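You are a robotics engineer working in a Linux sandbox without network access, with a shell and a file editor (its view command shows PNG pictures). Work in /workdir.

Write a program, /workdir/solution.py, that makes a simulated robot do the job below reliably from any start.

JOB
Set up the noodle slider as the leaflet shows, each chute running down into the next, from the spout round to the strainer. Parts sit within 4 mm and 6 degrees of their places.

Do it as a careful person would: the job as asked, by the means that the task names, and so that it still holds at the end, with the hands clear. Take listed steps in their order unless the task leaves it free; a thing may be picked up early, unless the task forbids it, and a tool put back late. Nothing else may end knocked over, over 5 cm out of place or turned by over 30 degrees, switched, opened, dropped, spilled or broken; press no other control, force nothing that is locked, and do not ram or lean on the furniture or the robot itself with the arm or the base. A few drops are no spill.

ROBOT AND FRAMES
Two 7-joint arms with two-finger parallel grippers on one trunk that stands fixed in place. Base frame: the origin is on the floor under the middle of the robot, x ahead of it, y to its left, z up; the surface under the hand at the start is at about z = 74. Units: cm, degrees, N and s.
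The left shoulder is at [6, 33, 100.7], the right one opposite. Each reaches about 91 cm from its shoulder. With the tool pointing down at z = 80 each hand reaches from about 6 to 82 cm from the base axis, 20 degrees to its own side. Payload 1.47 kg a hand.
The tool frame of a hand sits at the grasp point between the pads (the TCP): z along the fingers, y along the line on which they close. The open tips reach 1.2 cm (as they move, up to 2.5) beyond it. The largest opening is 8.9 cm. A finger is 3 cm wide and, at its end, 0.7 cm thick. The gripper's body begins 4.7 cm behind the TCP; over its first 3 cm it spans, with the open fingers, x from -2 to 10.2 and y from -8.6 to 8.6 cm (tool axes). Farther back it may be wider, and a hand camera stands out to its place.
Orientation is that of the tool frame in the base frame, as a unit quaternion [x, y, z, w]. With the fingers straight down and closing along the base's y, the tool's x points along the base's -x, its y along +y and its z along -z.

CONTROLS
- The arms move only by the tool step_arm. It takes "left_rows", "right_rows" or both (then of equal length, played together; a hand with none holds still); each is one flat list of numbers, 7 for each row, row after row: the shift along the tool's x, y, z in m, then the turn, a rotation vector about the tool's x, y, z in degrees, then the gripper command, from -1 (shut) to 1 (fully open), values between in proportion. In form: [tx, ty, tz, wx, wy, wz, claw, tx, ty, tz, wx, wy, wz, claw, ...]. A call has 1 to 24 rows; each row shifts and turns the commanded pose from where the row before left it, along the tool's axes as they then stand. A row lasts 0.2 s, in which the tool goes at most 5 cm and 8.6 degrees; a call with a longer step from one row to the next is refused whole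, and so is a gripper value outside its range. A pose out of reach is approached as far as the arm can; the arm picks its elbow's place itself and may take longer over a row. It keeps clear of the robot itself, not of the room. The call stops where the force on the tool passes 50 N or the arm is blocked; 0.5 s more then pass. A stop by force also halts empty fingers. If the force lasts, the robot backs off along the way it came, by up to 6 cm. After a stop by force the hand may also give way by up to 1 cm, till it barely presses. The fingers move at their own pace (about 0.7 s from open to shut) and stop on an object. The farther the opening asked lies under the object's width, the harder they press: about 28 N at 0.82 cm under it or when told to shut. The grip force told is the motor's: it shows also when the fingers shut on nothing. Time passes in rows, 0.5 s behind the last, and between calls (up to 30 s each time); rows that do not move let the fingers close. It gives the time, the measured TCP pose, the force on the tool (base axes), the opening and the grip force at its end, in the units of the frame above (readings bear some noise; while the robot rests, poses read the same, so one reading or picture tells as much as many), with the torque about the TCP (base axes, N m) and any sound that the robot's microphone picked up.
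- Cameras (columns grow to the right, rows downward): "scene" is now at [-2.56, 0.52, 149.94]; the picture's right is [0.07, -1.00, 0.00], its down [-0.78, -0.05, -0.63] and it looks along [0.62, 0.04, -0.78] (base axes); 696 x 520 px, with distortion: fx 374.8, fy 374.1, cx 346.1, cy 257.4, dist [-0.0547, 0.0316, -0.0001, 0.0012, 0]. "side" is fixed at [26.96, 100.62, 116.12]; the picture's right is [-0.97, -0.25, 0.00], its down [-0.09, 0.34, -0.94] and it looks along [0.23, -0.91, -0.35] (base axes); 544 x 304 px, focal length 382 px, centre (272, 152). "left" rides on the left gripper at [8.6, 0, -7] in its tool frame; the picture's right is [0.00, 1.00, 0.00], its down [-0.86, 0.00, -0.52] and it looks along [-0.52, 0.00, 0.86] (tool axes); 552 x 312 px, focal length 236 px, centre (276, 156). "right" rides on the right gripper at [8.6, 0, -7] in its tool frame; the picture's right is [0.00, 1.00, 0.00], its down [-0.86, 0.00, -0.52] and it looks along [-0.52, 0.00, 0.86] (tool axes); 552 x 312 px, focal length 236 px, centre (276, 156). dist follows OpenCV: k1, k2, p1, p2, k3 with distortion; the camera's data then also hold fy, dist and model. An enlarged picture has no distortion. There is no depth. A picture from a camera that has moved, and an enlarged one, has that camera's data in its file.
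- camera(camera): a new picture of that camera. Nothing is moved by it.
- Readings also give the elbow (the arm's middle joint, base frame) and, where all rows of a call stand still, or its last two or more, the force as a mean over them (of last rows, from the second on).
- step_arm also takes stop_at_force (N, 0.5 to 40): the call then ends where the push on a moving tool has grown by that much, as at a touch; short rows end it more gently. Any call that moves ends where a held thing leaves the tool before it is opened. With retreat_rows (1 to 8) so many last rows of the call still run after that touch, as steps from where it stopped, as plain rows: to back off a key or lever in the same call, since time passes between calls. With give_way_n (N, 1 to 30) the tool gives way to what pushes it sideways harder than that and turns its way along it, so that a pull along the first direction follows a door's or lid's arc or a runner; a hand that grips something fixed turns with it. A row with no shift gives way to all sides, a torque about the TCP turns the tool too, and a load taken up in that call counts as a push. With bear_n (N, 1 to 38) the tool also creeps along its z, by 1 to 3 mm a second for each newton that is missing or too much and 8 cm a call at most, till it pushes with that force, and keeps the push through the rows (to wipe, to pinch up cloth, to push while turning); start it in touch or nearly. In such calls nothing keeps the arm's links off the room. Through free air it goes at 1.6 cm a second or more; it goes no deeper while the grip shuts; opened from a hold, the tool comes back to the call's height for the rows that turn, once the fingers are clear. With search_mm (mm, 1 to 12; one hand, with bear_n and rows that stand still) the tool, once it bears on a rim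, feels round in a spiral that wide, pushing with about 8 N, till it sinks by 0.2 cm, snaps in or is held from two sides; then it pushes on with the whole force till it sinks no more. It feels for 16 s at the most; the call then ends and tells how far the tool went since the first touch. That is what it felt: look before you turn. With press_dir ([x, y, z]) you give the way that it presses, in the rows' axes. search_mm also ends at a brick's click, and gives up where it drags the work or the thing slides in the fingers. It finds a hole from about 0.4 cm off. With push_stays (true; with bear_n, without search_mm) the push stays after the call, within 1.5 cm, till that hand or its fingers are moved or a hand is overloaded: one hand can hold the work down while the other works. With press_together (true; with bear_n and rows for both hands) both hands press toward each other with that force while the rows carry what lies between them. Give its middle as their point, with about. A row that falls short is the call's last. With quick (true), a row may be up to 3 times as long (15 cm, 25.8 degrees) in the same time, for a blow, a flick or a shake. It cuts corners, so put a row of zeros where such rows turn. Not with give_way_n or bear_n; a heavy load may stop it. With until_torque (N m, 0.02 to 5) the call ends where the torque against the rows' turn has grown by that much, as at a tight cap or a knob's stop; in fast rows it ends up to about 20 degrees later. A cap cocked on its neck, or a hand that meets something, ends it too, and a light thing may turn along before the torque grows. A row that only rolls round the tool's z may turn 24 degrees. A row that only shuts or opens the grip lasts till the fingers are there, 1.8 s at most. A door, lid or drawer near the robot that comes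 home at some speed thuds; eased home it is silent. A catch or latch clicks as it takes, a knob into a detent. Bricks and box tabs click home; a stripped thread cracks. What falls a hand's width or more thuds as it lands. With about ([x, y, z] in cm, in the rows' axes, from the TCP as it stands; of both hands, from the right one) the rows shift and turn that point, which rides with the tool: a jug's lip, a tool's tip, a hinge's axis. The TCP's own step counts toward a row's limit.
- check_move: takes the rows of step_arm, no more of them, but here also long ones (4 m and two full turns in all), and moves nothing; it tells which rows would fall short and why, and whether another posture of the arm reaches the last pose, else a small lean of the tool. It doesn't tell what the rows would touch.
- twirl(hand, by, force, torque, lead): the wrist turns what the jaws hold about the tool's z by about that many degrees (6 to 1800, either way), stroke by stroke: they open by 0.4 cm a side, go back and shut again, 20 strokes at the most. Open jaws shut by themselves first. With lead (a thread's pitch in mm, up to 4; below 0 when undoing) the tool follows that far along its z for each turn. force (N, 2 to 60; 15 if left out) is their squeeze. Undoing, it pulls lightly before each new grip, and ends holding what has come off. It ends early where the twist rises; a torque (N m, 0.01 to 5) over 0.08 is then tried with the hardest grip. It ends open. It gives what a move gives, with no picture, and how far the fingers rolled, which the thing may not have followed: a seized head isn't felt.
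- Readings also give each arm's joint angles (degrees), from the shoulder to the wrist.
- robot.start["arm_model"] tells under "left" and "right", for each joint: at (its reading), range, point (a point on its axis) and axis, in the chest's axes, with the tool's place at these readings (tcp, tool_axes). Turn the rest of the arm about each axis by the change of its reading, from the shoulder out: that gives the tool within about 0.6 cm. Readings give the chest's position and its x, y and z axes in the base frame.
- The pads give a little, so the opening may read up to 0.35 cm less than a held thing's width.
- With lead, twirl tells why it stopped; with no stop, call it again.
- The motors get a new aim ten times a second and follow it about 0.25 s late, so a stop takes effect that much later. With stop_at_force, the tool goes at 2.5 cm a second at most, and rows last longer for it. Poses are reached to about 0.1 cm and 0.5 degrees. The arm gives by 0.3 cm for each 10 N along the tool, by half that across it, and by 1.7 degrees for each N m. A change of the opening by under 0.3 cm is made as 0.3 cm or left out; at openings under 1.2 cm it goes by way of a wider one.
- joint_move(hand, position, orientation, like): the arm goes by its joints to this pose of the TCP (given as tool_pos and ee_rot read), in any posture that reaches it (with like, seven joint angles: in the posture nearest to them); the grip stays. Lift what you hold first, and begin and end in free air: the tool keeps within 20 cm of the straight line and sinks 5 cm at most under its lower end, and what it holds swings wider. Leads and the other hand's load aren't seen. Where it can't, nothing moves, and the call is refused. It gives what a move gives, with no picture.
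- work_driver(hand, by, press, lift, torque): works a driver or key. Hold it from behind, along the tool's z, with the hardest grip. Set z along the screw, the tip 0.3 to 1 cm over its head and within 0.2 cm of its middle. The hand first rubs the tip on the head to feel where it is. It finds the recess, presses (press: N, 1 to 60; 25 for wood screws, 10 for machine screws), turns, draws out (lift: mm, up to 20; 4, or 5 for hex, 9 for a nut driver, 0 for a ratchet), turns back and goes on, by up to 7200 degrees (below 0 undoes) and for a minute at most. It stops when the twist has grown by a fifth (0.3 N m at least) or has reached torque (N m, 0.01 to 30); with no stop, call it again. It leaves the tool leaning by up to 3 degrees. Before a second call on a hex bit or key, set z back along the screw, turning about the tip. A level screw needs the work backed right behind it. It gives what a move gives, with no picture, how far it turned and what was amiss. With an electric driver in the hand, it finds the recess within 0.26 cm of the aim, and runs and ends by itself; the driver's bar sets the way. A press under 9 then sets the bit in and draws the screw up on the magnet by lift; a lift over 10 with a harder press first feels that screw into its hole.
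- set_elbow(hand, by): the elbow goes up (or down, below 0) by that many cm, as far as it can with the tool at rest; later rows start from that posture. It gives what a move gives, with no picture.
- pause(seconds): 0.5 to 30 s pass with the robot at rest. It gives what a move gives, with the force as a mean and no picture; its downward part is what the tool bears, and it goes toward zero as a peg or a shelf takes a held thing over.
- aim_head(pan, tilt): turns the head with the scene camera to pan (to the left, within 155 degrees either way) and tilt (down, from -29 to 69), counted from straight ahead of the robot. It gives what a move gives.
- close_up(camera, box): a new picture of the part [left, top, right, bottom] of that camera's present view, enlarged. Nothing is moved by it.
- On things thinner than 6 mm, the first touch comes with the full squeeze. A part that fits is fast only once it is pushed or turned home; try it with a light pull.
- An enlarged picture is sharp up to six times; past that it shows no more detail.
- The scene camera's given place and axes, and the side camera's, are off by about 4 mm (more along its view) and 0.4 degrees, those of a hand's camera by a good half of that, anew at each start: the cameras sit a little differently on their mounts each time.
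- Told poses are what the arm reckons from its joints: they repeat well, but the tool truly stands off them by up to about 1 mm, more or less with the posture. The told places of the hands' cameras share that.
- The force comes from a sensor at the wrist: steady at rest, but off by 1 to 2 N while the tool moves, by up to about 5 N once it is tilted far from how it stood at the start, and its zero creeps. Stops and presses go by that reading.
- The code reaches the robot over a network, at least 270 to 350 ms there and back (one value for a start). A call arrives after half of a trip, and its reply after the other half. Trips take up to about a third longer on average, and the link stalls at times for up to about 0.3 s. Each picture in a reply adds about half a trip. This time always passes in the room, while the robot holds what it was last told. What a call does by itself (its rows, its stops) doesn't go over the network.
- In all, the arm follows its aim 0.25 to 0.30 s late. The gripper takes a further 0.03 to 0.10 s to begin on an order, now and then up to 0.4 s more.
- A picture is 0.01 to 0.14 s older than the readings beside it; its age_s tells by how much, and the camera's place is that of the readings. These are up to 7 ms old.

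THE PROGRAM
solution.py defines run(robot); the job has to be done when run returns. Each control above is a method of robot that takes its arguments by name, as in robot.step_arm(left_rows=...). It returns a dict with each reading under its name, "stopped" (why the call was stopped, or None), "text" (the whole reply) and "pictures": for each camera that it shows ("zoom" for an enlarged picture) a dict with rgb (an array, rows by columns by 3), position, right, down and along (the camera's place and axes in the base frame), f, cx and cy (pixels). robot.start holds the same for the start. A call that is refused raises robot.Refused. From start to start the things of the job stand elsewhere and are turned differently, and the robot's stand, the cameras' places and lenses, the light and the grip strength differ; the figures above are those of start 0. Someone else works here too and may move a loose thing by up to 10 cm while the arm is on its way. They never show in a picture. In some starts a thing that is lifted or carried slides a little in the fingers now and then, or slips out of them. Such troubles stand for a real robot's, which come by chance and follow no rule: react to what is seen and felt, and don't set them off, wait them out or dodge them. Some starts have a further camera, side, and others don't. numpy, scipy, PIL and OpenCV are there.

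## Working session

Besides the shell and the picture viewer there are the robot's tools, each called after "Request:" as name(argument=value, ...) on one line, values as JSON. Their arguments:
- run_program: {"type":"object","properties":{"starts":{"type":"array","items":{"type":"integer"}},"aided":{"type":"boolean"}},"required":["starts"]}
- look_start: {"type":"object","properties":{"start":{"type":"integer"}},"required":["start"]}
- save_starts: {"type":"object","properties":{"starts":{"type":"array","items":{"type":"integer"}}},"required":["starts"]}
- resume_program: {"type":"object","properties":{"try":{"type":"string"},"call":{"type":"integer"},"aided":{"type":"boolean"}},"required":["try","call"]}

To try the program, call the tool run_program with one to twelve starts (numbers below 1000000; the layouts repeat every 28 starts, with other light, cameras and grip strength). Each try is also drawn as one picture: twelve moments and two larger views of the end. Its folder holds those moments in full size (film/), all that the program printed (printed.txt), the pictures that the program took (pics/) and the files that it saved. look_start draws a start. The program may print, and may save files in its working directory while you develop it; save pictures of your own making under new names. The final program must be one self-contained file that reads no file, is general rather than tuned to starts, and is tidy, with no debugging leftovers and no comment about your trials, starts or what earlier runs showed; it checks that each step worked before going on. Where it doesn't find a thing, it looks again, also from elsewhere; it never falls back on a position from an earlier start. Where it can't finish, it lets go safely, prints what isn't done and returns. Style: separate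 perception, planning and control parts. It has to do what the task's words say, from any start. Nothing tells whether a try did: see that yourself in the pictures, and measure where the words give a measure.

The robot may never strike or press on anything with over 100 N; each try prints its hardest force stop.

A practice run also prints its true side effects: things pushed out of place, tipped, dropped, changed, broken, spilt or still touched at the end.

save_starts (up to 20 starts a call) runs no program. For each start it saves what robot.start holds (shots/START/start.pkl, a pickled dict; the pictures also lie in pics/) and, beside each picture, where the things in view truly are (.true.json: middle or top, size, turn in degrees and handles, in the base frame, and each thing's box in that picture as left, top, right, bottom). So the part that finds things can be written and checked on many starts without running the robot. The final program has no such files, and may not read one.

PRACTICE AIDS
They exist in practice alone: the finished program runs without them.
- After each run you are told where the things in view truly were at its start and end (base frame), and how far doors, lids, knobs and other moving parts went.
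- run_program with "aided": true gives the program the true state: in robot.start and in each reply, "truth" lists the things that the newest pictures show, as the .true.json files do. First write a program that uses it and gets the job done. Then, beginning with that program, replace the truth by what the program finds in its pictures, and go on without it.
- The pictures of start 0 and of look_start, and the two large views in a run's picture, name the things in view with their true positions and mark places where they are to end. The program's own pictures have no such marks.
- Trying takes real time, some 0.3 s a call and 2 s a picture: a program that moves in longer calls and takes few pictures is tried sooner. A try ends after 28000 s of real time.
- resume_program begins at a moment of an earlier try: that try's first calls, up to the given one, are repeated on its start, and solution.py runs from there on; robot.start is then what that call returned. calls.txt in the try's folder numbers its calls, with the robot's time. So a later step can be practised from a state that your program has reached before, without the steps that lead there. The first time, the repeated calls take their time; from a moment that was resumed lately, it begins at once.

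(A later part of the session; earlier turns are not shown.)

```bash
cd /workdir && cat src/40_planning.py
```

```text
# ------------------------------------------------------------------ planning

SHOULDERS = {"left": np.array([6.0, 33.0, 100.7]), "right": np.array([6.0, -33.0, 100.7])}
UPPER_ARM, FOREARM = np.array([5.25, 29.3]), np.array([-7.75, 34.25])     # across and along each link
WRIST_OFFSET, TOOL_LENGTH = 7.6, 24.68
HOVER = 7.0
FAR = 3.0


@dataclass
class Postures:
    joints: np.ndarray
    links: np.ndarray         # the elbow, the wrist and the back of the hand
    strain: np.ndarray        # 0 where the arm is at ease, over 1 where it can't hold the pose


def postures(side, tools):
    """The arm's postures, elbow up, for an array of tool poses."""
    tools = np.reshape(tools, (-1, 4, 4))
    along = tools[:, :3, 2]
    back = tools[:, :3, 3] - TOOL_LENGTH * along - SHOULDERS[side]
    (upper, fore), (kink1, kink2) = np.hypot(*np.transpose([UPPER_ARM, FOREARM])), np.arctan2(*np.transpose([UPPER_ARM, FOREARM]))
    forearm = unit(back * (1, 1, 0))
    for _ in range(10):
        wrist = back + WRIST_OFFSET * unit(np.sum(forearm * along, 1, keepdims=True) * along - forearm)
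        span, outward = np.linalg.norm(wrist, axis=1), unit(wrist * (1, 1, 0))
        bend = np.arccos(np.clip((span ** 2 - upper ** 2 - fore ** 2) / (2 * upper * fore), -1, 1))
        lift = np.arccos(wrist[:, 2] / span) - np.arctan2(fore * np.sin(bend), upper + fore * np.cos(bend))
        pitch = (lift + bend - kink2)[:, None]
        forearm = np.sin(pitch) * outward + np.cos(pitch) * Z
    sideways = np.cross(Z, outward)
    hand = np.stack([np.cross(sideways, forearm), sideways, forearm], 1) @ (tools[:, :3, :3] * (-1, -1, 1))
    mirror = -1 if side == "left" else 1
    joints = np.degrees(np.column_stack([
        mirror * np.arctan2(wrist[:, 1], wrist[:, 0]), lift - kink1, 0 * lift, bend + kink1 - kink2,
        mirror * np.arctan2(hand[:, 1, 2], hand[:, 0, 2]), np.arccos(np.clip(hand[:, 2, 2], -1, 1)),
        mirror * np.arctan2(hand[:, 2, 1], -hand[:, 2, 0])]))
    elbow = upper * (np.sin(lift)[:, None] * outward + np.cos(lift)[:, None] * Z)
    strain = np.max([0 * span, (span - (upper + fore - 6)) / 4.5, (joints[:, 3] - 155) / 18, (35 - joints[:, 5]) / 23,
                     (np.abs(joints[:, 4]) - 45) / 55, (np.abs(joints[:, 6]) - 105) / 45], axis=0)
    return Postures(joints, np.stack([elbow, wrist, back], 1) + SHOULDERS[side], strain)


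def poses_between(side, start, goal, shares):
    """Tool poses on the straight way; the hand rolls the way round that the wrist allows."""
    yaws, swings = [], []
    for pose, roll in zip((start, goal), postures(side, [start, goal]).joints[:, 6]):
        swings.append(unit(np.cross(-Z, pose[:3, 2])) * (180 - tilt_of(pose)))
        about = heading(pose[:3, 3] - SHOULDERS[side]) + (roll if side == "left" else -roll)
        yaws.append(about + wrap(heading((turn(-swings[-1]) @ pose)[:, 0]) - about))
    shares = np.asarray(shares, float)[:, None]
    swing = Rotation.from_rotvec(swings[0] + shares * (swings[1] - swings[0]), degrees=True)
    roll = Rotation.from_rotvec((180 + yaws[0] + shares * (yaws[1] - yaws[0])) * Z, degrees=True)
    poses = np.tile(np.eye(4), (len(shares), 1, 1))
    poses[:, :3, :3] = (swing * roll).as_matrix() @ DOWN[:3, :3]
    poses[:, :3, 3] = start[:3, 3] + shares * (goal[:3, 3] - start[:3, 3])
    return poses


def sweep_between(side, start, goal):
    """How far the tool goes and turns on the straight way."""
    poses = poses_between(side, start, goal, np.linspace(0, 1, 5))
    return distance_between(start, goal), 4 * max(map(angle_between, poses, poses[1:]))


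def straight_in(tool):
    """Tool poses on the way from the hover to a grasp."""
    return [tool @ shift(z=-back) for back in (0, 1.5, 3, 5, HOVER)]


class Load:
    """The hand at some opening, with the shape that it may hold and that shape's pose in the tool frame."""

    def __init__(self, opening, shape=None, pose=None):
        self.boxes = np.concatenate([finger_boxes(opening), HAND_BOXES])
        self.opening, self.shape, self.pose = opening, shape, pose


class Obstacles:
    def __init__(self, bodies, table=-np.inf):
        self.points = np.vstack([np.empty((0, 3))] + [apply(pose, shape.cloud) for shape, pose in bodies]).astype(np.float32)
        self.table = table

    def box_gap(self, frame, boxes):
        local = (self.points - frame[:3, 3].astype(np.float32)) @ frame[:3, :3].astype(np.float32)
        for axis in (2, 1, 0):
            local = local[(local[:, axis] > boxes[:, 0, axis].min() - FAR) & (local[:, axis] < boxes[:, 1, axis].max() + FAR)]
        outside = np.maximum(np.maximum(boxes[:, 0] - local[:, None], local[:, None] - boxes[:, 1]), 0)
        lowest = frame[2, 3] + (boxes * frame[2, :3]).min(1).sum(1).min()
        return min(lowest - self.table, np.sqrt((outside ** 2).sum(2).min(initial=FAR ** 2)))

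    def link_gap(self, start, end, radius):
        lowest = min(start[2], end[2]) - radius
        points = self.points[self.points[:, 2] > lowest - FAR] - start
        share = np.clip(points @ (end - start) / np.sum((end - start) ** 2), 0, 1)
        nearest = np.linalg.norm(points - share[:, None] * (end - start), axis=1).min(initial=FAR + radius)
        return min(lowest - self.table, nearest - radius)

    def gap(self, tool, links, load):
        """The clearance of arm, hand and load, up to FAR."""
        elbow, wrist, back = links
        gaps = [self.box_gap(tool, load.boxes), self.link_gap(elbow, wrist, 7.0), self.link_gap(wrist, back, 5.5),
                self.link_gap(back, apply(tool, (0, 0, -19)), 5.0)]
        if load.shape is not None:
            gaps.append(self.box_gap(tool @ load.pose, load.shape.boxes))
        return min(gaps)

    def least_gap(self, side, tools, load):
        return min(self.gap(tool, links, load) for tool, links in zip(tools, postures(side, tools).links))

    def hand_gap(self, tool, opening):
        """The clearance of the hand alone, on its straight way to or from the pose."""
        return min(self.box_gap(pose, Load(opening).boxes) for pose in straight_in(tool))


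def plan_route(side, start, goal, load, obstacles, caution=1.0):
    """The shortest of the clear ways that rise, pass at most one via point and come down; None if none is.
    With less caution it passes things closer and strains the arm more."""
    ends = [(pose, obstacles.least_gap(side, [pose], load)) for pose in (start, goal)]
    most_strain = max(1.45 - 0.45 * caution, postures(side, [start, goal]).strain.max() + 0.05)
    rises = (0, 3, 6, 10, 15, 21, 28)
    nodes = [shift(z=rise) @ pose for pose in (start, goal) for rise in rises]
    middle = poses_between(side, start, goal, [0.5])[0]
    for x, y, z in itertools.product((32, 42, 52, 62)[load.shape is not None:], (-20, -10, 0, 10, 20), (14, 22, 30, 38, 46)):
        nodes.append(make_pose((x, middle[1, 3] + y, obstacles.table + z), middle[:3, :3]))

    @cache
    def clear(a, b):
        length, angle = sweep_between(side, nodes[a], nodes[b])
        tools = poses_between(side, nodes[a], nodes[b], np.linspace(0, 1, int(length / 1.5 + angle / 6) + 2))
        posture = postures(side, tools)
        if posture.strain.max() > most_strain:
            return False
        for k in sorted(range(len(tools)), key=lambda k: (k % 4, -k)):
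            needed = min(2.2, 3 * caution, *(gap - 0.15 + 0.12 * caution * max(distance_between(tools[k], end) - 2, 0) for end, gap in ends))
            if obstacles.gap(tools[k], posture.links[k], load) < needed:
                return False
        return True

    count, places = len(rises), np.array(nodes)[:, :3, 3]
    lengths = np.linalg.norm(places[:, None] - places, axis=2)
    vias = [[]] + [[k] for k in range(2 * count, len(nodes)) if postures(side, nodes[k]).strain[0] < 1]
    routes = [list(dict.fromkeys([0, up, *via, count + down, count]))
              for up in range(count) for down in range(count) for via in vias]
    for route in sorted(routes, key=lambda r: lengths[r[:-1], r[1:]].sum() + 3 * len(r) + 12 * (max(r) >= 2 * count)):
        legs = list(zip(route, route[1:]))
        if all(clear(*leg) for leg in [legs[0], legs[-1]] + legs[1:-1]):
            return [nodes[k] for k in route[1:]]
    return None


def cheapest(options, estimate, cost):
    """Gives the options of finite cost, the cheapest first; estimate is a lower bound that is quick to get."""
    waiting = []
    for number, option in enumerate(sorted(options, key=estimate)):
        while waiting and waiting[0][0] <= estimate(option):
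            yield heapq.heappop(waiting)[2]
        if cost(option) < np.inf:
            heapq.heappush(waiting, (cost(option), number, option))
    yield from (option for _, _, option in sorted(waiting))


def crowding(gap, least):
    """The cost of a clearance."""
    return 2.5 * max(1 - gap / 1.8, 0) if gap > least else np.inf


def effort_of(side, tools, lift, steepest=60):
    """The cost of coming straight to each of the tool poses and rising from it."""
    strain = np.max([postures(side, t).strain for t in (tools, tools @ shift(z=-HOVER), shift(z=lift) @ tools)], axis=0)
    slant = np.degrees(np.arccos(np.clip(-tools[:, 2, 2], -1, 1)))
    return np.where((strain < 1) & (slant < steepest), 2 * strain ** 2 + slant / 48 + (np.maximum(slant - 40, 0) / 30) ** 2, np.inf)


@dataclass(eq=False)
class Reach:
    """A hand's way to a thing in some pose."""
    side: str
    thing: Thing
    grasp: Grasp
    tool: np.ndarray
    obstacles: Obstacles
    effort: float = 0.0

    @classmethod
    def options(cls, thing, pose, grasps, obstacles):
        tools = pose @ np.array([grasp.pose for grasp in grasps])
        return [cls(side, thing, grasp, tool, obstacles, effort + grasp.cost / 2) for side in SHOULDERS
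                for grasp, tool, effort in zip(grasps, tools, effort_of(side, tools, thing.kind.lift)) if effort < np.inf]

    @property
    def above(self):
        return shift(z=self.thing.kind.lift) @ self.tool

    def resembles(self, other):
        return self.side == other.side and distance_between(self.tool, other.tool) < 1 and angle_between(self.tool, other.tool) < 10

    def clearance(self, spare):
        """The room round the hand while its fingers are open by that much more than the thing's width."""
        if self.obstacles.least_gap(self.side, [self.tool], Load(self.grasp.width)) < 0.05:
            return 0.0
        tools = straight_in(self.tool) + [self.above] * (not self.thing.held_by)
        return self.obstacles.least_gap(self.side, tools, Load(self.grasp.width + spare))


class Taking(Reach):
    @cached_property
    def room(self):
        """The clearance and the opening with which the fingers come in best."""
        own, best = Obstacles([(self.thing.kind.shape, self.tool @ invert(self.grasp.pose))]), (0.0, None)
        for spare in (2.4, 1.6, 1.0):
            if best[0] < spare / 2:
                gap = min(self.clearance(spare), 0.75 * spare)
                if gap > best[0] + 0.1 and own.hand_gap(self.tool, self.grasp.width + spare) > 0.15:
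                    best = gap, self.grasp.width + spare
        return best

    @property
    def cost(self):
        return self.effort + crowding(self.room[0], 0.15)

    def leads_to(self, tool, caution):
        """Whether the lifted thing can be carried to this tool pose."""
        load = Load(self.grasp.width, self.thing.kind.shape, invert(self.grasp.pose))
        return plan_route(self.side, self.above, tool, load, self.obstacles, caution) is not None


class Setting(Reach):
    @cached_property
    def cost(self):
        return self.effort + crowding(self.clearance(0.3), 0.05)


@dataclass
class Plan:
    """How a part is taken and set down: by one hand, or by two with a handover between them."""
    taking: Taking
    setting: Setting

    @property
    def estimate(self):
        return self.taking.effort + self.setting.effort + angle_between(self.taking.tool, self.setting.tool) / 400

    @property
    def cost(self):
        known = self.estimate + self.setting.cost - self.setting.effort
        return known + self.taking.cost - self.taking.effort if known < np.inf else known


def hands_fit(giving, taking):
    """The room that two hands have on one part while the one comes in and the other leaves."""
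    if giving.pose[:3, 2] @ taking.pose[:3, 2] > 0.75:
        return 0.0
    gap = Obstacles(hand_bodies(giving.pose, giving.width)).hand_gap(taking.pose, taking.width + 1.6)
    return gap and min(gap, Obstacles(hand_bodies(taking.pose, taking.width)).hand_gap(giving.pose, giving.width + 1.0) + 0.2)


class Planner:
    """Plans how a loose part gets to its place; bias(reach) makes some reaches cost more."""

    def __init__(self, scene, thing, place, obstacles, bias=lambda reach: 0):
        self.scene, self.thing, self.obstacles, self.bias = scene, thing, obstacles, bias
        self.settings = self.reaches(Setting, place, thing.kind.grasps)

    def reaches(self, sort, pose, grasps):
        reaches = sort.options(self.thing, pose, grasps, self.obstacles)
        for reach in reaches:
            reach.effort += self.bias(reach)
        return reaches

    def in_one_hand(self):
        """The plans without a handover, the best first."""
        plans = [Plan(taking, setting) for taking in self.reaches(Taking, self.thing.pose, self.thing.kind.grasps)
                 for setting in self.settings if (taking.side, taking.grasp.family) == (setting.side, setting.grasp.family)]
        return cheapest(plans, attrgetter("estimate"), attrgetter("cost"))

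    def direct(self):
        return next((plan for plan in itertools.islice(self.in_one_hand(), 8) if plan.taking.leads_to(plan.setting.above, 1.0)), None)

    def by_handover(self):
        """Where no handover suits any taking, the plan at least gets the part lifted out to a better place."""
        takings = self.reaches(Taking, self.thing.pose, self.thing.kind.pinches + self.thing.kind.grasps)
        takings = list(itertools.islice(cheapest(takings, attrgetter("effort"), attrgetter("cost")), 30))
        pairs = ((taking, handover) for taking in takings if (handover := self.handover(taking.side, taking.grasp))
                 and taking.leads_to(handover.pose @ taking.grasp.pose, 0.3))
        if found := list(itertools.islice(pairs, 6)):
            taking, handover = min(found, key=lambda pair: pair[0].cost + pair[1].cost)
            return Plan(taking, handover.setting)
        settings = cheapest(self.settings, attrgetter("effort"), attrgetter("cost"))
        return next((Plan(takings[0], setting) for setting in settings if takings and setting.side != takings[0].side), None)

    def handover(self, side, giving):
        """How the other hand takes the part over from this one, which holds it by the given grasp."""
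        fit = cache(lambda grasp: crowding(hands_fit(giving, grasp), 0.5))
        options = [(setting, grasp) for setting in self.settings if setting.side != side
                   for grasp in self.thing.kind.grasps if grasp.family == setting.grasp.family]

        def cost(option):
            return fit(option[1]) + option[0].cost if fit(option[1]) < np.inf else np.inf

        tried = set()
        for setting, grasp in cheapest(options, lambda option: option[0].effort, cost):
            if grasp not in tried and len(tried) < 3:
                tried.add(grasp)
                if meeting := self.meeting({side: giving, setting.side: grasp}):
                    return Handover(grasp, meeting[1], setting, meeting[0] + cost((setting, grasp)))
        return None

    @cached_property
    def meeting_points(self):
        """Points in the air with their costs: low ones over a bare stretch of the table are best."""
        spots = [np.array([x, y, self.scene.table]) for x in range(34, 63, 7) for y in range(-32, 33, 8)]
        tall = self.obstacles.points[self.obstacles.points[:, 2] > self.scene.table + 1.5, :2]
        return [(height / 10 + 2 * (np.linalg.norm(tall - spot[:2], axis=1).min() < 6), shift(*spot + height * Z))
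                for spot in spots if self.scene.on_table(spot, 10) for height in (10, 15, 21, 28)]

    def meeting(self, grasps):
        """The cost and the part's pose at which the two hands best hold it by these grasps; None if there is none."""
        left, right = (grasps[side].pose for side in ("left", "right"))
        across = unit(right[:3, 2] - left[:3, 2])
        ahead = unit(np.cross(left[:3, 2] + right[:3, 2] + 0.01 * left[:3, 0], across))
        level = make_pose(rotation=[ahead, across, np.cross(ahead, across)]) @ shift(*-self.thing.kind.shape.centre)
        attitudes = [turn(Z, yaw) @ turn(X, roll) @ turn(Y, pitch) @ level
                     for yaw, roll, pitch in itertools.product((0, 30, -30, 60, -60), (0, 20, -20), range(0, 360, 30))]
        attitudes = [pose for pose in attitudes if max((pose @ left)[2, 2], (pose @ right)[2, 2]) < 0.2]
        costs, points = zip(*self.meeting_points)
        costs, poses = np.repeat(costs, len(attitudes)), (np.array(points)[:, None] @ np.reshape(attitudes, (-1, 4, 4))).reshape(-1, 4, 4)
        for side, grasp in grasps.items():
            usable = costs < np.inf
            costs[usable] += effort_of(side, poses[usable] @ grasp.pose, 0, steepest=102)
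        for k in np.argsort(costs)[:min(60, np.sum(costs < np.inf))]:
            tools = {side: poses[k] @ grasp.pose for side, grasp in grasps.items()}
            wrists = {side: postures(side, tool).links[0, 1] for side, tool in tools.items()}
            if wrists["left"][1] - wrists["right"][1] > 15 and all(
                    self.obstacles.least_gap(side, straight_in(tools[side])[::4], Load(grasp.width + 1.6)) > 2.2
                    for side, grasp in grasps.items()) and self.obstacles.box_gap(poses[k], self.thing.kind.shape.boxes) > 2.2:
                return costs[k], poses[k]
        return None


@dataclass
class Handover:
    grasp: Grasp              # of the hand that takes over
    pose: np.ndarray          # of the part while both hold it
    setting: Setting
    cost: float


def rank_parts(scene, step):
    """The loose parts that suit the step; first the one that leaves the best choice for the like steps to come."""
    parts = scene.loose(step.kind)
    if len(parts) < 2:
        return parts
    steps, costs = [s for s in scene.undone() if s.kind is step.kind], {}
    for (k, later), part in itertools.product(enumerate(steps), parts):
        mounted = [(s.kind.shape, scene.base.pose @ s.place) for s in steps[:k]]
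        obstacles = Obstacles([thing.body for thing in scene.placed(*(parts if k else [part]))] + mounted, scene.table)
        plan = next(Planner(scene, part, scene.base.pose @ later.place, obstacles).in_one_hand(), None)
        costs[part, k] = plan.cost if plan else 20 if k else 50
    orders = sorted(itertools.permutations(parts), key=lambda order: sum(costs[part, k] for k, part in enumerate(order)))
    return list(dict.fromkeys(order[0] for order in orders))


def resting_places(scene, thing, origin):
    """Poses in which a held thing can be left: in the holder, on a bare spot upright or as it lay, or where it lay."""
    kind, points = thing.kind, Obstacles([other.body for other in scene.placed()]).points[:, :2]
    origins = [] if origin is None else [origin]
    for hole in HOLDER_HOLES * (kind in RODS and not scene.holder.lost):
        poses = [scene.holder.pose @ hole @ shift(z=-PEG_LENGTH) @ symmetry for symmetry in kind.symmetries()]
        yield from (pose for pose in poses if not scene.taken(pose))
    attitudes = [make_pose(rotation=pose[:3, :3]) @ shift(*-kind.shape.centre) for pose in (np.eye(4), *origins)]
    spots = [np.array([x, y, scene.table]) for x in range(32, 65, 4) for y in range(-44, 45, 4)]
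    rooms = [np.linalg.norm(points - spot[:2], axis=1).min() - kind.shape.radius for spot in spots]
    for room, spot in sorted(zip(rooms, spots), key=lambda item: np.linalg.norm(item[1] - thing.centre) - 5 * min(item[0], 8)):
        if room > 2 and scene.on_table(spot, kind.shape.radius + 5):
            for attitude, yaw in itertools.product(attitudes, (0, 45, -45, 90, -90, 180)):
                yield shift(*spot) @ shift(z=-kind.shape.bottom(attitude)) @ turn(Z, yaw) @ attitude
    yield from origins


def plan_viewpoints(side, point, distance, count, obstacles):
    """Tool poses, as different as can be, from which the empty hand's camera looks at the point."""
    azimuth = heading(point - SHOULDERS[side])
    tools = []
    for pitch, roll in itertools.product((10, -5, 25, 40), (0, 45, -45, 95, -95)):
        camera = shift(*point) @ turn(Z, azimuth + 180 + roll) @ turn(Y, CAMERA_PITCH - pitch) @ DOWN
        camera[:3, :3] = (camera @ CAMERA_MOUNT)[:3, :3]
        tool = camera @ shift(z=-distance) @ invert(CAMERA_MOUNT)
        if postures(side, tool).strain[0] < 0.7 and obstacles.least_gap(side, [tool], Load(8.8)) > 2.5:
            tools.append(tool)
    chosen = tools[:1]
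    while len(chosen) < min(count, len(tools)):
        chosen.append(max(tools, key=lambda tool: min(
            angle_between(tool, other) + 3 * distance_between(tool @ CAMERA_MOUNT, other @ CAMERA_MOUNT) for other in chosen)))
    return sorted(chosen, key=lambda tool: postures(side, tool).joints[0, 6])


def plan_glances(side, tool, opening, landmarks, obstacles, bodies):
    """Tool poses on either side of the given one, turned like it, from which the camera sees the landmarks."""
    level = turn(Z, heading(tool[:, 1]) - 90)

    def merit(offset):
        pose = shift(*apply(level, offset)) @ tool
        to_camera = invert(pose @ CAMERA_MOUNT)
        seen = apply(to_camera, landmarks)
        rays = seen / seen[:, 2:]
        depths = cast_rays(rays, [(shape, to_camera @ place) for shape, place in [(finger_shape(opening), pose), *bodies]])[0]
        share = np.mean((depths > seen[:, 2] - 0.3) & (np.abs(rays[:, :2]) < (1.05, 0.58)).all(1) & (seen[:, 2] > 0))
        return share - 0.03 * np.linalg.norm(np.abs(offset) - (0, 4.5, 0)), pose

    glances = []
    for sign in (1, -1):
        offsets = itertools.product((-6, -3, 0, 3, 6), sign * np.array([2.5, 4.5, 7]), (0, 2, 4, 8))
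        poses = (pose for _, pose in sorted(map(merit, offsets), key=itemgetter(0), reverse=True)
                 if postures(side, pose).strain[0] < 1 and obstacles.least_gap(side, [pose], Load(opening)) > 1.7)
        glances += itertools.islice(poses, 1)
    return glances
```

```bash
cd /workdir && cat src/50_control.py
```

```text
# ------------------------------------------------------------------- control

FULL_OPENING = 8.88


class Trouble(Exception):
    """A step did not go as planned."""


class Link:
    """The robot's controls and its newest readings."""

    def __init__(self, robot):
        self.robot, self.readings = robot, dict(robot.start)

    def call(self, control, **arguments):
        try:
            reply = getattr(self.robot, control)(**arguments)
        except self.robot.Refused as refusal:
            raise Trouble(f"{control} was refused: {refusal}") from refusal
        self.readings.update(reply)
        return reply

    def tool_pose(self, side):
        return make_pose(self.readings[f"{side}_tool_pos"], Rotation.from_quat(self.readings[f"{side}_ee_rot"]).as_matrix())


class Arm:
    def __init__(self, link, side):
        self.link, self.side = link, side
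        self.opening = FULL_OPENING       # as last asked for
        self.thing = None                 # what it holds
        self.hold = None                  # that thing's pose in the tool frame,
        self.girth = None                 # its width between the pads,
        self.origin = None                # and where it lay, unless it came from the other hand

    @property
    def pose(self):
        return self.link.tool_pose(self.side)

    @property
    def width(self):
        return self.link.readings[f"{self.side}_grip_width"]

    @property
    def upward_force(self):
        return self.link.readings[f"{self.side}_contact_force"][2]

    @property
    def load(self):
        return Load(self.girth, self.thing.kind.shape, self.hold) if self.thing else Load(max(self.opening, self.width))

    @property
    def bodies(self):
        """Its fingers and what they hold."""
        held = [(self.thing.kind.shape, self.pose @ self.hold)] if self.thing else []
        return [(finger_shape(round(self.width, 1)), self.pose), *held]

    def grip(self, thing, girth):
        self.set_opening(0)
        if abs(self.width - girth) > 0.5:
            raise Trouble(f"the fingers didn't shut on the {thing.name}")
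        self.thing, self.hold, self.girth = thing, invert(self.pose) @ thing.pose, girth
        self.origin, thing.held_by = None if thing.held_by else thing.pose, self

    def part_with(self):
        """Notes that this hand no longer holds its thing, and gives that."""
        thing, self.thing = self.thing, None
        if thing.held_by is self:
            thing.pose, thing.held_by = self.pose @ self.hold, None
        return thing

    def play(self, poses, **options):
        """Leads the tool through the poses, one to a row; tells why it stopped, or None."""
        claw = 2 * self.opening / FULL_OPENING - 1
        for chunk in np.array_split(np.array(poses), -(-len(poses) // 24)):
            steps = [invert(a) @ b for a, b in zip([self.pose, *chunk], chunk)]
            rows = [float(value) for step in steps for value in (*step[:3, 3] / 100, *rotation_vector(step), claw)]
            stopped = self.link.call("step_arm", **{f"{self.side}_rows": rows}, **options)["stopped"]
            if self.thing and ("left the tool" in str(stopped) or self.width < self.girth - 0.7):
                thing = self.part_with()
                thing.pose, thing.lost, thing.astray = shift(z=TABLE - thing.kind.shape.bottom(thing.pose)) @ thing.pose, True, True
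                raise Trouble(f"the {thing.name} slipped out of the fingers")
            if stopped:
                return stopped
            if distance_between(self.pose, chunk[-1]) > 1.2 or angle_between(self.pose, chunk[-1]) > 3:
                return "it fell short"
        return None

    def move(self, *waypoints, pace=3.6):
        """Goes through free air, easing in and out of each waypoint; pace is the longest row."""
        poses = []
        for start, goal in zip((self.pose, *waypoints), waypoints):
            length, angle = sweep_between(self.side, start, goal)
            count = int(np.pi / 2 * max(length / pace, angle / 6.0)) + 1
            poses += list(poses_between(self.side, start, goal, (1 - np.cos(np.linspace(0, np.pi, count + 1)[1:])) / 2))
        stopped = self.play(poses)
        if stopped:
            raise Trouble(f"the {self.side} arm stopped: {stopped}")

    def slide(self, offset, pace, **options):
        """Shifts the tool without turning it, then rests so that the force reads true."""
        count = int(np.linalg.norm(offset) / pace) + 1
        shares = [*np.linspace(0, 1, count + 1)[1:], 1, 1]
        return self.play([shift(*share * np.asarray(offset)) @ self.pose for share in shares], **options)

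    def lower_onto(self, point, target):
        """Lowers a point of the tool frame onto the target. The arm rounds steps under a millimetre,
        so each correction goes together with a step up or down."""
        for rise in (0.3, 0) * 3:
            self.slide(target + rise * Z - apply(self.pose, point), pace=0.4)
            if rise == 0 and np.linalg.norm((target - apply(self.pose, point))[:2]) < 0.035:
                return

    def poke(self, target, entry, most_unloaded):
        """Lowers the held part's foot onto the target in short steps, minding the force. It pushes the part
        home if it goes in, and else comes back up. Gives the height at which it was borne; 0 for home."""
        foot = self.hold[:3, 3]
        self.lower_onto(foot, target + (entry + 0.45) * Z)
        unloaded, sunk = min(self.upward_force, most_unloaded), 0
        while sunk < entry + 1.4:
            step = 0.25 if sunk else 0.45
            self.slide(-step * Z, pace=0.15)
            sunk += step
            height, push = apply(self.pose, foot)[2] - target[2], self.upward_force - unloaded
            if push > (3 if height > 0.62 * entry else 10):
                break
        home = push > 3 and height < min(0.35, 0.7 * entry)
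        self.slide((max(0.04 * push, 0.12) if home else sunk + 0.3) * Z, pace=0.4)
        return 0 if home else height + 0.02 * push

    def insert(self, tool, offsets):
        """Tries the held part at offsets from where this tool pose puts it, as long as it comes down on the
        seat's rim; tells whether it went home."""
        entry, target = self.thing.kind.entry, (tool @ self.hold)[:3, 3]
        if self.feel(shift(z=entry + 0.9) @ tool, force=5, pace=0.5):
            self.slide(1.0 * Z, pace=0.5)
            return False
        self.slide(0 * Z, pace=1)
        most_unloaded = self.upward_force + 1.5
        for offset in offsets:
            height = self.poke(target + offset, entry, most_unloaded)
            if height == 0 or abs(height - entry) > 0.5:
                break
        return height == 0

    def feel(self, goal, force, pace):
        """Goes straight towards the goal; tells whether a touch ended the move."""
        count = int(max(distance_between(self.pose, goal) / pace, angle_between(self.pose, goal) / 2)) + 1
        poses = poses_between(self.side, self.pose, goal, np.linspace(0, 1, count + 1)[1:])
        return self.play(poses, stop_at_force=force) is not None

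    def set_opening(self, opening):
        self.opening = min(opening, FULL_OPENING)
        self.play([self.pose] * 2)

    def raise_elbow(self):
        """Brings the elbow back up to where the planner counts on it, if it has drifted off."""
        elbow = self.link.readings[f"{self.side}_elbow"]
        highest = postures(self.side, self.pose).links[0, 0]
        if np.linalg.norm(highest - elbow) > 10:
            self.link.call("set_elbow", hand=self.side, by=float(max(highest[2] - elbow[2], 0) + 1))

    def jump(self, goal):
        """Goes by the joints, into the posture that the planner counts on."""
        self.link.call("joint_move", hand=self.side, position=goal[:3, 3].tolist(),
                       orientation=Rotation.from_matrix(goal[:3, :3]).as_quat().tolist(),
                       like=postures(self.side, goal).joints[0].tolist())
```

```bash
cd /workdir && cat src/60_job.py
```

```text
# ------------------------------------------------------------------- the job

PARKING = {side: shift(30, y, 112) @ turn(Z, 180) @ DOWN for side, y in (("left", 53), ("right", -53))}
HEAD_PANS, HEAD_TILT = (3.0, 18.0, -14.0), 52.0
ATTEMPTS = 8


def poke_rounds(kind):
    """Twists and offsets at which to try a part on its seat: the aim itself, then a sunflower pattern round it."""
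    offsets = [0.55 * kind.play * np.sqrt(k) * turn(Z, 137.5 * k)[:3, 0] for k in range(42 if kind.play < 0.12 else 14)]
    return [(0, offsets[:1])] + [(twist, offsets[k:k + 7]) for k in range(0, len(offsets), 7) for twist in kind.twists]


class Job:
    def __init__(self, robot):
        self.link = Link(robot)
        self.arms = {side: Arm(self.link, side) for side in SHOULDERS}
        self.eyes = Eyes(self.link, self.arms)
        self.scene = Scene(leaflet_steps())
        self.calibrated = False
        self.plan = None                  # under way
        self.failed = []                  # the reaches of plans that were broken off
        self.setbacks = Counter()         # by step

    # Getting about

    def partner(self, arm):
        return next(other for other in self.arms.values() if other is not arm)

    def obstacles(self, arm=None, but=None):
        """All that stands about but one thing and, for an arm, the other hand with what that holds."""
        bodies, level = [thing.body for thing in self.scene.placed(but)], self.scene.table
        if arm:
            other = self.partner(arm)
            bodies += [(HAND_SHAPE, other.pose), *other.bodies[:1 if other.thing is but else 2]]
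        return Obstacles(bodies, min(level, but.kind.shape.bottom(but.pose)) if but else level)

    def travel(self, arm, goal):
        way = arm.side, arm.pose, goal, arm.load, self.obstacles(arm)
        route = plan_route(*way) or plan_route(*way, caution=0.3)
        if route is None:
            raise Trouble(f"the {arm.side} hand has no clear way")
        arm.move(*route)
        arm.raise_elbow()

    def park(self, arm):
        if distance_between(arm.pose, PARKING[arm.side]) > 2:
            arm.raise_elbow()
            self.travel(arm, PARKING[arm.side])

    # Looking

    def scene_views(self):
        middle = np.array([50, 0, TABLE + 3]) if self.scene.base.pose is None else self.scene.base.centre
        return [self.eyes.view("scene")] + [self.eyes.view_of("scene", middle + (3, y, 0), 25) for y in (-32, 5, 38)]

    def survey(self):
        """Looks over the table with the hands out of the way, and with the head turned too if something is lost."""
        for arm in self.arms.values():
            self.park(arm)
        for pan in HEAD_PANS:
            self.link.call("aim_head", pan=pan, tilt=HEAD_TILT)
            self.scene.update(self.scene_views())
            if not any(thing.lost and not thing.astray for thing in (self.scene.base, *self.scene.parts)):
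                break
        if self.scene.base.lost:
            raise Trouble("the base is nowhere to be seen")

    def search(self, part):
        """Looks for a lost part with the hands: where the head sees something like it, where it was, and then all over."""
        self.link.call("aim_head", pan=HEAD_PANS[0], tilt=HEAD_TILT)
        last = self.scene.base.centre if part.pose is None else part.centre
        lookouts = [np.array([x, y, self.scene.table]) for x in (38, 62) for y in (-48, -24, 0, 24, 48)]
        lookouts.sort(key=lambda point: np.linalg.norm(point - last))
        visited = []
        for point in self.scene.traces_of(part, self.scene_views()[1:]) + [last] + lookouts:
            if part.lost and all(np.linalg.norm(point - other) > 8 for other in visited):
                visited.append(point)
                if views := self.views_round(point):
                    self.scene.locate(part, views)
        for arm in self.arms.values():
            self.park(arm)

    def views_round(self, point):
        """Views of the point from three sides, by the hand that gets at it best."""
        obstacles, sides = self.obstacles(), sorted(SHOULDERS, key=lambda side: np.linalg.norm(point - SHOULDERS[side]))
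        options = [(side, plan_viewpoints(side, point, distance, 3, obstacles)) for distance in (30, 38) for side in sides]
        side, tools = max(options, key=lambda option: len(option[1]))
        arm, views = self.arms[side], []
        self.park(self.partner(arm))
        arm.opening = FULL_OPENING
        for tool in tools:
            with suppress(Trouble):
                self.travel(arm, tool)
                views.append(self.eyes.view(side))
        return views

    def calibrate(self):
        """Finds the errors of the cameras' mounts and colours, and the table's height, from views of the base."""
        base, poses = self.scene.base, []
        others = self.scene.bodies(base)
        for side, arm in self.arms.items():
            views, fits = [], []
            for tool in plan_viewpoints(side, base.centre, 31, 4, self.obstacles()):
                self.travel(arm, tool)
                view = self.eyes.view(side)
                fit = fit_pose([view], BASE.shape, base.pose, (0.7, 0.7, 0.5, 0.6, 0.6, 1), others)
                if fit.quality > 0.6:
                    views.append(view)
                    fits.append(fit)
            if len(fits) < 2:
                raise Trouble("the base doesn't show well")
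            poses.append(self.eyes.calibrate(side, views, fits, upright(base.pose), (1, 1, 0.15, 0.03, 0.03, 2), (0.3, 0.3)))
            self.park(arm)
        self.scene.rebase(upright(np.mean(poses, axis=0)))
        self.eyes.view("scene")
        view = self.eyes.view_of("scene", base.centre, 15)
        fit = fit_pose([view], BASE.shape, base.pose, (0.8, 0.8, 0.8, 0.6, 0.6, 1), others)
        if fit.quality > 0.6:
            self.eyes.calibrate("scene", [view], [fit], base.pose, np.full(6, 0.01), (0.5, 0.45))
        self.calibrated = True

    def measure(self, arm, thing, guesses, spread):
        return self.scene.measure(thing, self.eyes.views_of(arm.side, thing.kind, guesses[0]), guesses, spread)

    def measure_hold(self, arm):
        """Sees how the held part sits in the fingers; tells whether it showed."""
        views = self.eyes.views_of(arm.side, arm.thing.kind, arm.pose @ arm.hold)
        hold = self.scene.measure_hold(arm.thing.kind, views, self.eyes.tool_in(arm.side, views[0]), arm.hold)
        if hold is not None:
            arm.hold = hold
        arm.thing.pose = arm.pose @ arm.hold
        return hold is not None

    def measure_seat(self, step, setting):
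        """Looks at the step's seat from two sides, with the empty hand turned as it will set the part in."""
        arm, carrier = self.arms[setting.side], self.scene.carrier_of(step)
        seat = apply(self.scene.place_of(step), (0, 0, step.kind.entry / 2))
        corners = apply(carrier.pose, carrier.kind.shape.corners)
        landmarks = corners[np.linalg.norm(corners - seat, axis=1) < 3.8]
        nearby = [thing.body for thing in self.scene.placed() if np.linalg.norm(thing.centre - seat) < 22]
        arm.opening, views = 1.5, []
        glances = plan_glances(arm.side, setting.above, arm.opening, landmarks, self.obstacles(), nearby)
        for tool in sorted(glances, key=lambda tool: distance_between(tool, arm.pose)):
            self.travel(arm, tool)
            views.append(self.eyes.view_of(arm.side, seat, 4.5))
        if not self.scene.measure_seat(step, views, seat):
            raise Trouble(f"the seat for the {step.name} isn't where it should be")

    # Choosing how

    def bias(self, reach):
        """Reaches like those that failed cost more, and so do changes to the plan that is under way."""
        cost = 0.5 * sum(map(reach.resembles, self.failed))
        if self.plan:
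            planned = self.plan.taking if isinstance(reach, Taking) else self.plan.setting
            cost += angle_between(reach.tool, planned.tool) / 60 + 3 * (reach.side != planned.side)
        return cost

    def planner(self, part, step):
        return Planner(self.scene, part, self.scene.base.pose @ step.place, self.obstacles(but=part), self.bias)

    def make_plan(self, parts, step):
        """Plans for the first of the parts that one hand can bring to the step's place, or else two."""
        planners = [self.planner(part, step) for part in parts]
        for way, planner in itertools.product((Planner.direct, Planner.by_handover), planners):
            if plan := way(planner):
                self.plan = plan
                return plan
        raise Trouble("no grasp takes the part to its place")

    # Moving parts

    def approach(self, taking, revise):
        """Brings the hand before the part and looks at it from there, till revise() gives a taking from about there."""
        thing = taking.thing
        for look in range(5):
            arm, hover = self.arms[taking.side], taking.tool @ shift(z=-HOVER)
            if not thing.held_by:
                self.park(self.partner(arm))
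            arm.opening = taking.room[1]
            if look and distance_between(hover, arm.pose) < 2 and angle_between(hover, arm.pose) < 12:
                arm.move(hover)
                return taking
            self.travel(arm, hover)
            spread = (0.35, 0.35, 0.12, 0.3, 0.3, 10) if thing.stands else (0.4, 0.4, 0.4, 3, 3, 10)
            if not self.measure(arm, thing, [thing.pose] if look or thing.held_by else thing.kind.alike(thing.pose), spread):
                raise Trouble(f"the {thing.name} isn't where it should be")
            taking = revise()
        raise Trouble(f"the {thing.name} doesn't stay in its place")

    def take(self, taking, revise):
        """Grips the part and gives the arm that holds it."""
        taking = self.approach(taking, revise)
        arm, thing = self.arms[taking.side], taking.thing
        if arm.feel(taking.tool, force=6, pace=0.5):
            if distance_between(arm.pose, taking.tool) > 0.5:
                raise Trouble(f"the fingers met something before the {thing.name}")
            arm.slide(-0.2 * arm.pose[:3, 2], pace=0.2)
        elif self.measure(arm, thing, [thing.pose], (0.2, 0.2, 0.1, 0.3, 0.3, 2) if thing.stands else (0.2, 0.2, 0.2, 1.5, 1.5, 3)):
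            if distance_between(arm.pose, thing.pose @ taking.grasp.pose) > 0.08:
                arm.move(thing.pose @ taking.grasp.pose)
        elif thing.stands:
            raise Trouble(f"the {thing.name} is no longer between the fingers")
        arm.grip(thing, taking.grasp.width)
        thing.lost = False
        return arm

    def hand_over(self, giver, step):
        """Passes the held part to the other hand, in a grasp with which that can set it in."""
        thing, taker = giver.thing, self.partner(giver)
        self.measure_hold(giver)
        handover = self.planner(thing, step).handover(giver.side, Grasp(invert(giver.hold), giver.girth))
        if handover is None:
            raise Trouble(f"the {taker.side} hand can't take over the {thing.name}")
        self.plan.setting = handover.setting
        self.travel(giver, handover.pose @ invert(giver.hold))
        self.measure_hold(giver)

        def taking():
            reach = Taking(taker.side, thing, handover.grasp, thing.pose @ handover.grasp.pose, self.obstacles(taker, thing))
            if reach.cost == np.inf:
                raise Trouble(f"the {taker.side} hand has no room at the {thing.name}")
            return reach

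        self.take(taking(), taking)
        self.let_go(giver)
        self.park(giver)
        return taker

    def set_in(self, arm, goal):
        """Brings the held part to the goal, from straight above; where it doesn't go in, it feels round."""
        kind, name = arm.thing.kind, arm.thing.name
        self.measure_hold(arm)
        self.travel(arm, shift(z=kind.lift) @ goal @ invert(arm.hold))
        for number, (twist, offsets) in enumerate(poke_rounds(kind)):
            if not self.measure_hold(arm) and number > 1:
                raise Trouble(f"the {name} doesn't show well in the fingers")
            tool = goal @ turn(Z, twist) @ invert(arm.hold)
            if self.obstacles().least_gap(arm.side, [tool], Load(arm.width)) < 0.01:
                raise Trouble(f"the fingers have no room to set the {name} in")
            if arm.insert(tool, offsets):
                self.measure_hold(arm)
                if arm.thing.pose[2, 3] < goal[2, 3] + 0.5 and tilt_of(invert(goal) @ arm.thing.pose) < 3.5:
                    return
                arm.slide((kind.entry + 1.0) * Z, pace=0.4)
        raise Trouble(f"the {name} doesn't go in")

    def let_go(self, arm):
        """Opens the fingers as far as there is room, draws the hand back and gives the thing that it held."""
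        thing, obstacles = arm.part_with(), self.obstacles(arm)
        openings = arm.width + np.array([1.6, 1.0, 0.6, 0.4])
        arm.set_opening(max(openings, key=lambda opening: min(obstacles.hand_gap(arm.pose, opening), 0.3)))
        arm.move(arm.pose @ shift(z=-2.5), arm.pose @ shift(z=-HOVER), pace=1.2)
        return thing

    def mount(self, step):
        parts = rank_parts(self.scene, step)
        if not parts:
            self.setbacks[step] += 2
            raise Trouble("the part is nowhere to be seen")
        part = self.make_plan(parts, step).taking.thing
        self.measure_seat(step, self.plan.setting)
        arm = self.take(self.plan.taking, lambda: self.make_plan([part], step).taking)
        arm.move(shift(z=part.kind.lift) @ arm.pose, pace=0.8)
        if arm.side != self.plan.setting.side:
            arm = self.hand_over(arm, step)
        goal = part.kind.nearest(self.scene.place_of(step), self.plan.setting.tool @ arm.hold)
        self.set_in(arm, goal)
        if tilt_of(step.sags[0]) > 1:
            # Eased most of the way into its sag, it doesn't tip over with a jolt.
            arm.move(poses_between(arm.side, arm.pose, part.pose @ step.sags[0] @ invert(arm.hold), [0.8])[0], pace=0.2)
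        self.let_go(arm)
        if not self.measure(arm, part, [goal @ sag for sag in step.sags], (0.25, 0.25, 0.3, 1.5, 1.5, 3)):
            raise Trouble(f"the {part.name} doesn't show in its place")
        if not self.scene.sits_right(step, part.pose):
            raise Trouble(f"the {part.name} doesn't sit right")
        part.pose, part.step, part.astray = part.kind.nearest(part.pose, self.scene.base.pose @ step.place), step, False

    # Setbacks

    def back_off(self, arm):
        """Frees an empty hand from what it was at, and parks it."""
        if distance_between(arm.pose, PARKING[arm.side]) > 2:
            if arm.opening < arm.width + 0.2:
                arm.set_opening(arm.width + 1.0)
            if self.obstacles(arm).least_gap(arm.side, [arm.pose], arm.load) < 2:
                arm.slide(-4 * arm.pose[:3, 2], pace=1.2)
            self.park(arm)

    def put_down(self, arm):
        """Leaves the held part in a resting place or, failing that, on whatever is under the hand."""
        thing = arm.thing
        arm.slide(thing.kind.lift * Z, pace=0.8)
        self.measure_hold(arm)
        grasp, obstacles = Grasp(invert(arm.hold), arm.girth), self.obstacles()
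        places = (place for place in resting_places(self.scene, thing, arm.origin)
                  if any(s.side == arm.side and s.cost < np.inf for s in Setting.options(thing, place, [grasp], obstacles)))
        for place in itertools.islice(places, 2):
            with suppress(Trouble):
                self.set_in(arm, place)
                self.let_go(arm)
            if arm.thing is None:
                return
        arm.feel(shift(z=self.scene.table - thing.kind.shape.bottom(arm.pose @ arm.hold)) @ arm.pose, force=4, pace=0.5)
        self.let_go(arm)
        thing.lost = thing.astray = True

    def recover(self):
        """Ends whatever was under way, with both hands empty and parked."""
        for arm in sorted(self.arms.values(), key=lambda arm: arm.thing is not None):
            with suppress(Trouble):
                if arm.thing:
                    self.put_down(arm)
            with suppress(Trouble):
                if arm.thing is None:
                    self.back_off(arm)

    # From start to end

    def prepare(self):
        for arm in self.arms.values():
            arm.slide(max(107 - arm.pose[2, 3], 0) * Z, pace=3)
            arm.jump(PARKING[arm.side])
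        self.survey()
        self.calibrate()

    def assemble(self):
        """Takes the steps in their order, looking over the table before each and after the last."""
        step = self.scene.steps[0]
        for _ in range(3 * len(self.scene.steps) + ATTEMPTS):
            self.plan = None
            try:
                if not self.calibrated:
                    self.prepare()
                self.survey()
                for part in self.scene.parts:
                    if part.lost:
                        self.search(part)
                if not self.scene.undone():
                    return
                step = self.scene.undone()[0]
                self.mount(step)
            except Trouble as trouble:
                print(f"At the {step.name}: {trouble}.")
                self.setbacks[step] += 1
                self.failed += [self.plan.taking, self.plan.setting] if self.plan else []
                for part in self.scene.parts:
                    part.astray |= part.lost and self.setbacks[step] > 1
                self.recover()
                if self.setbacks[step] >= ATTEMPTS:
                    return


def run(robot):
    job = Job(robot)
    job.assemble()
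    job.recover()
    undone = ", ".join(step.name for step in job.scene.undone())
    print(f"Not done: {undone}." if undone else "The noodle slider is set up.")
```

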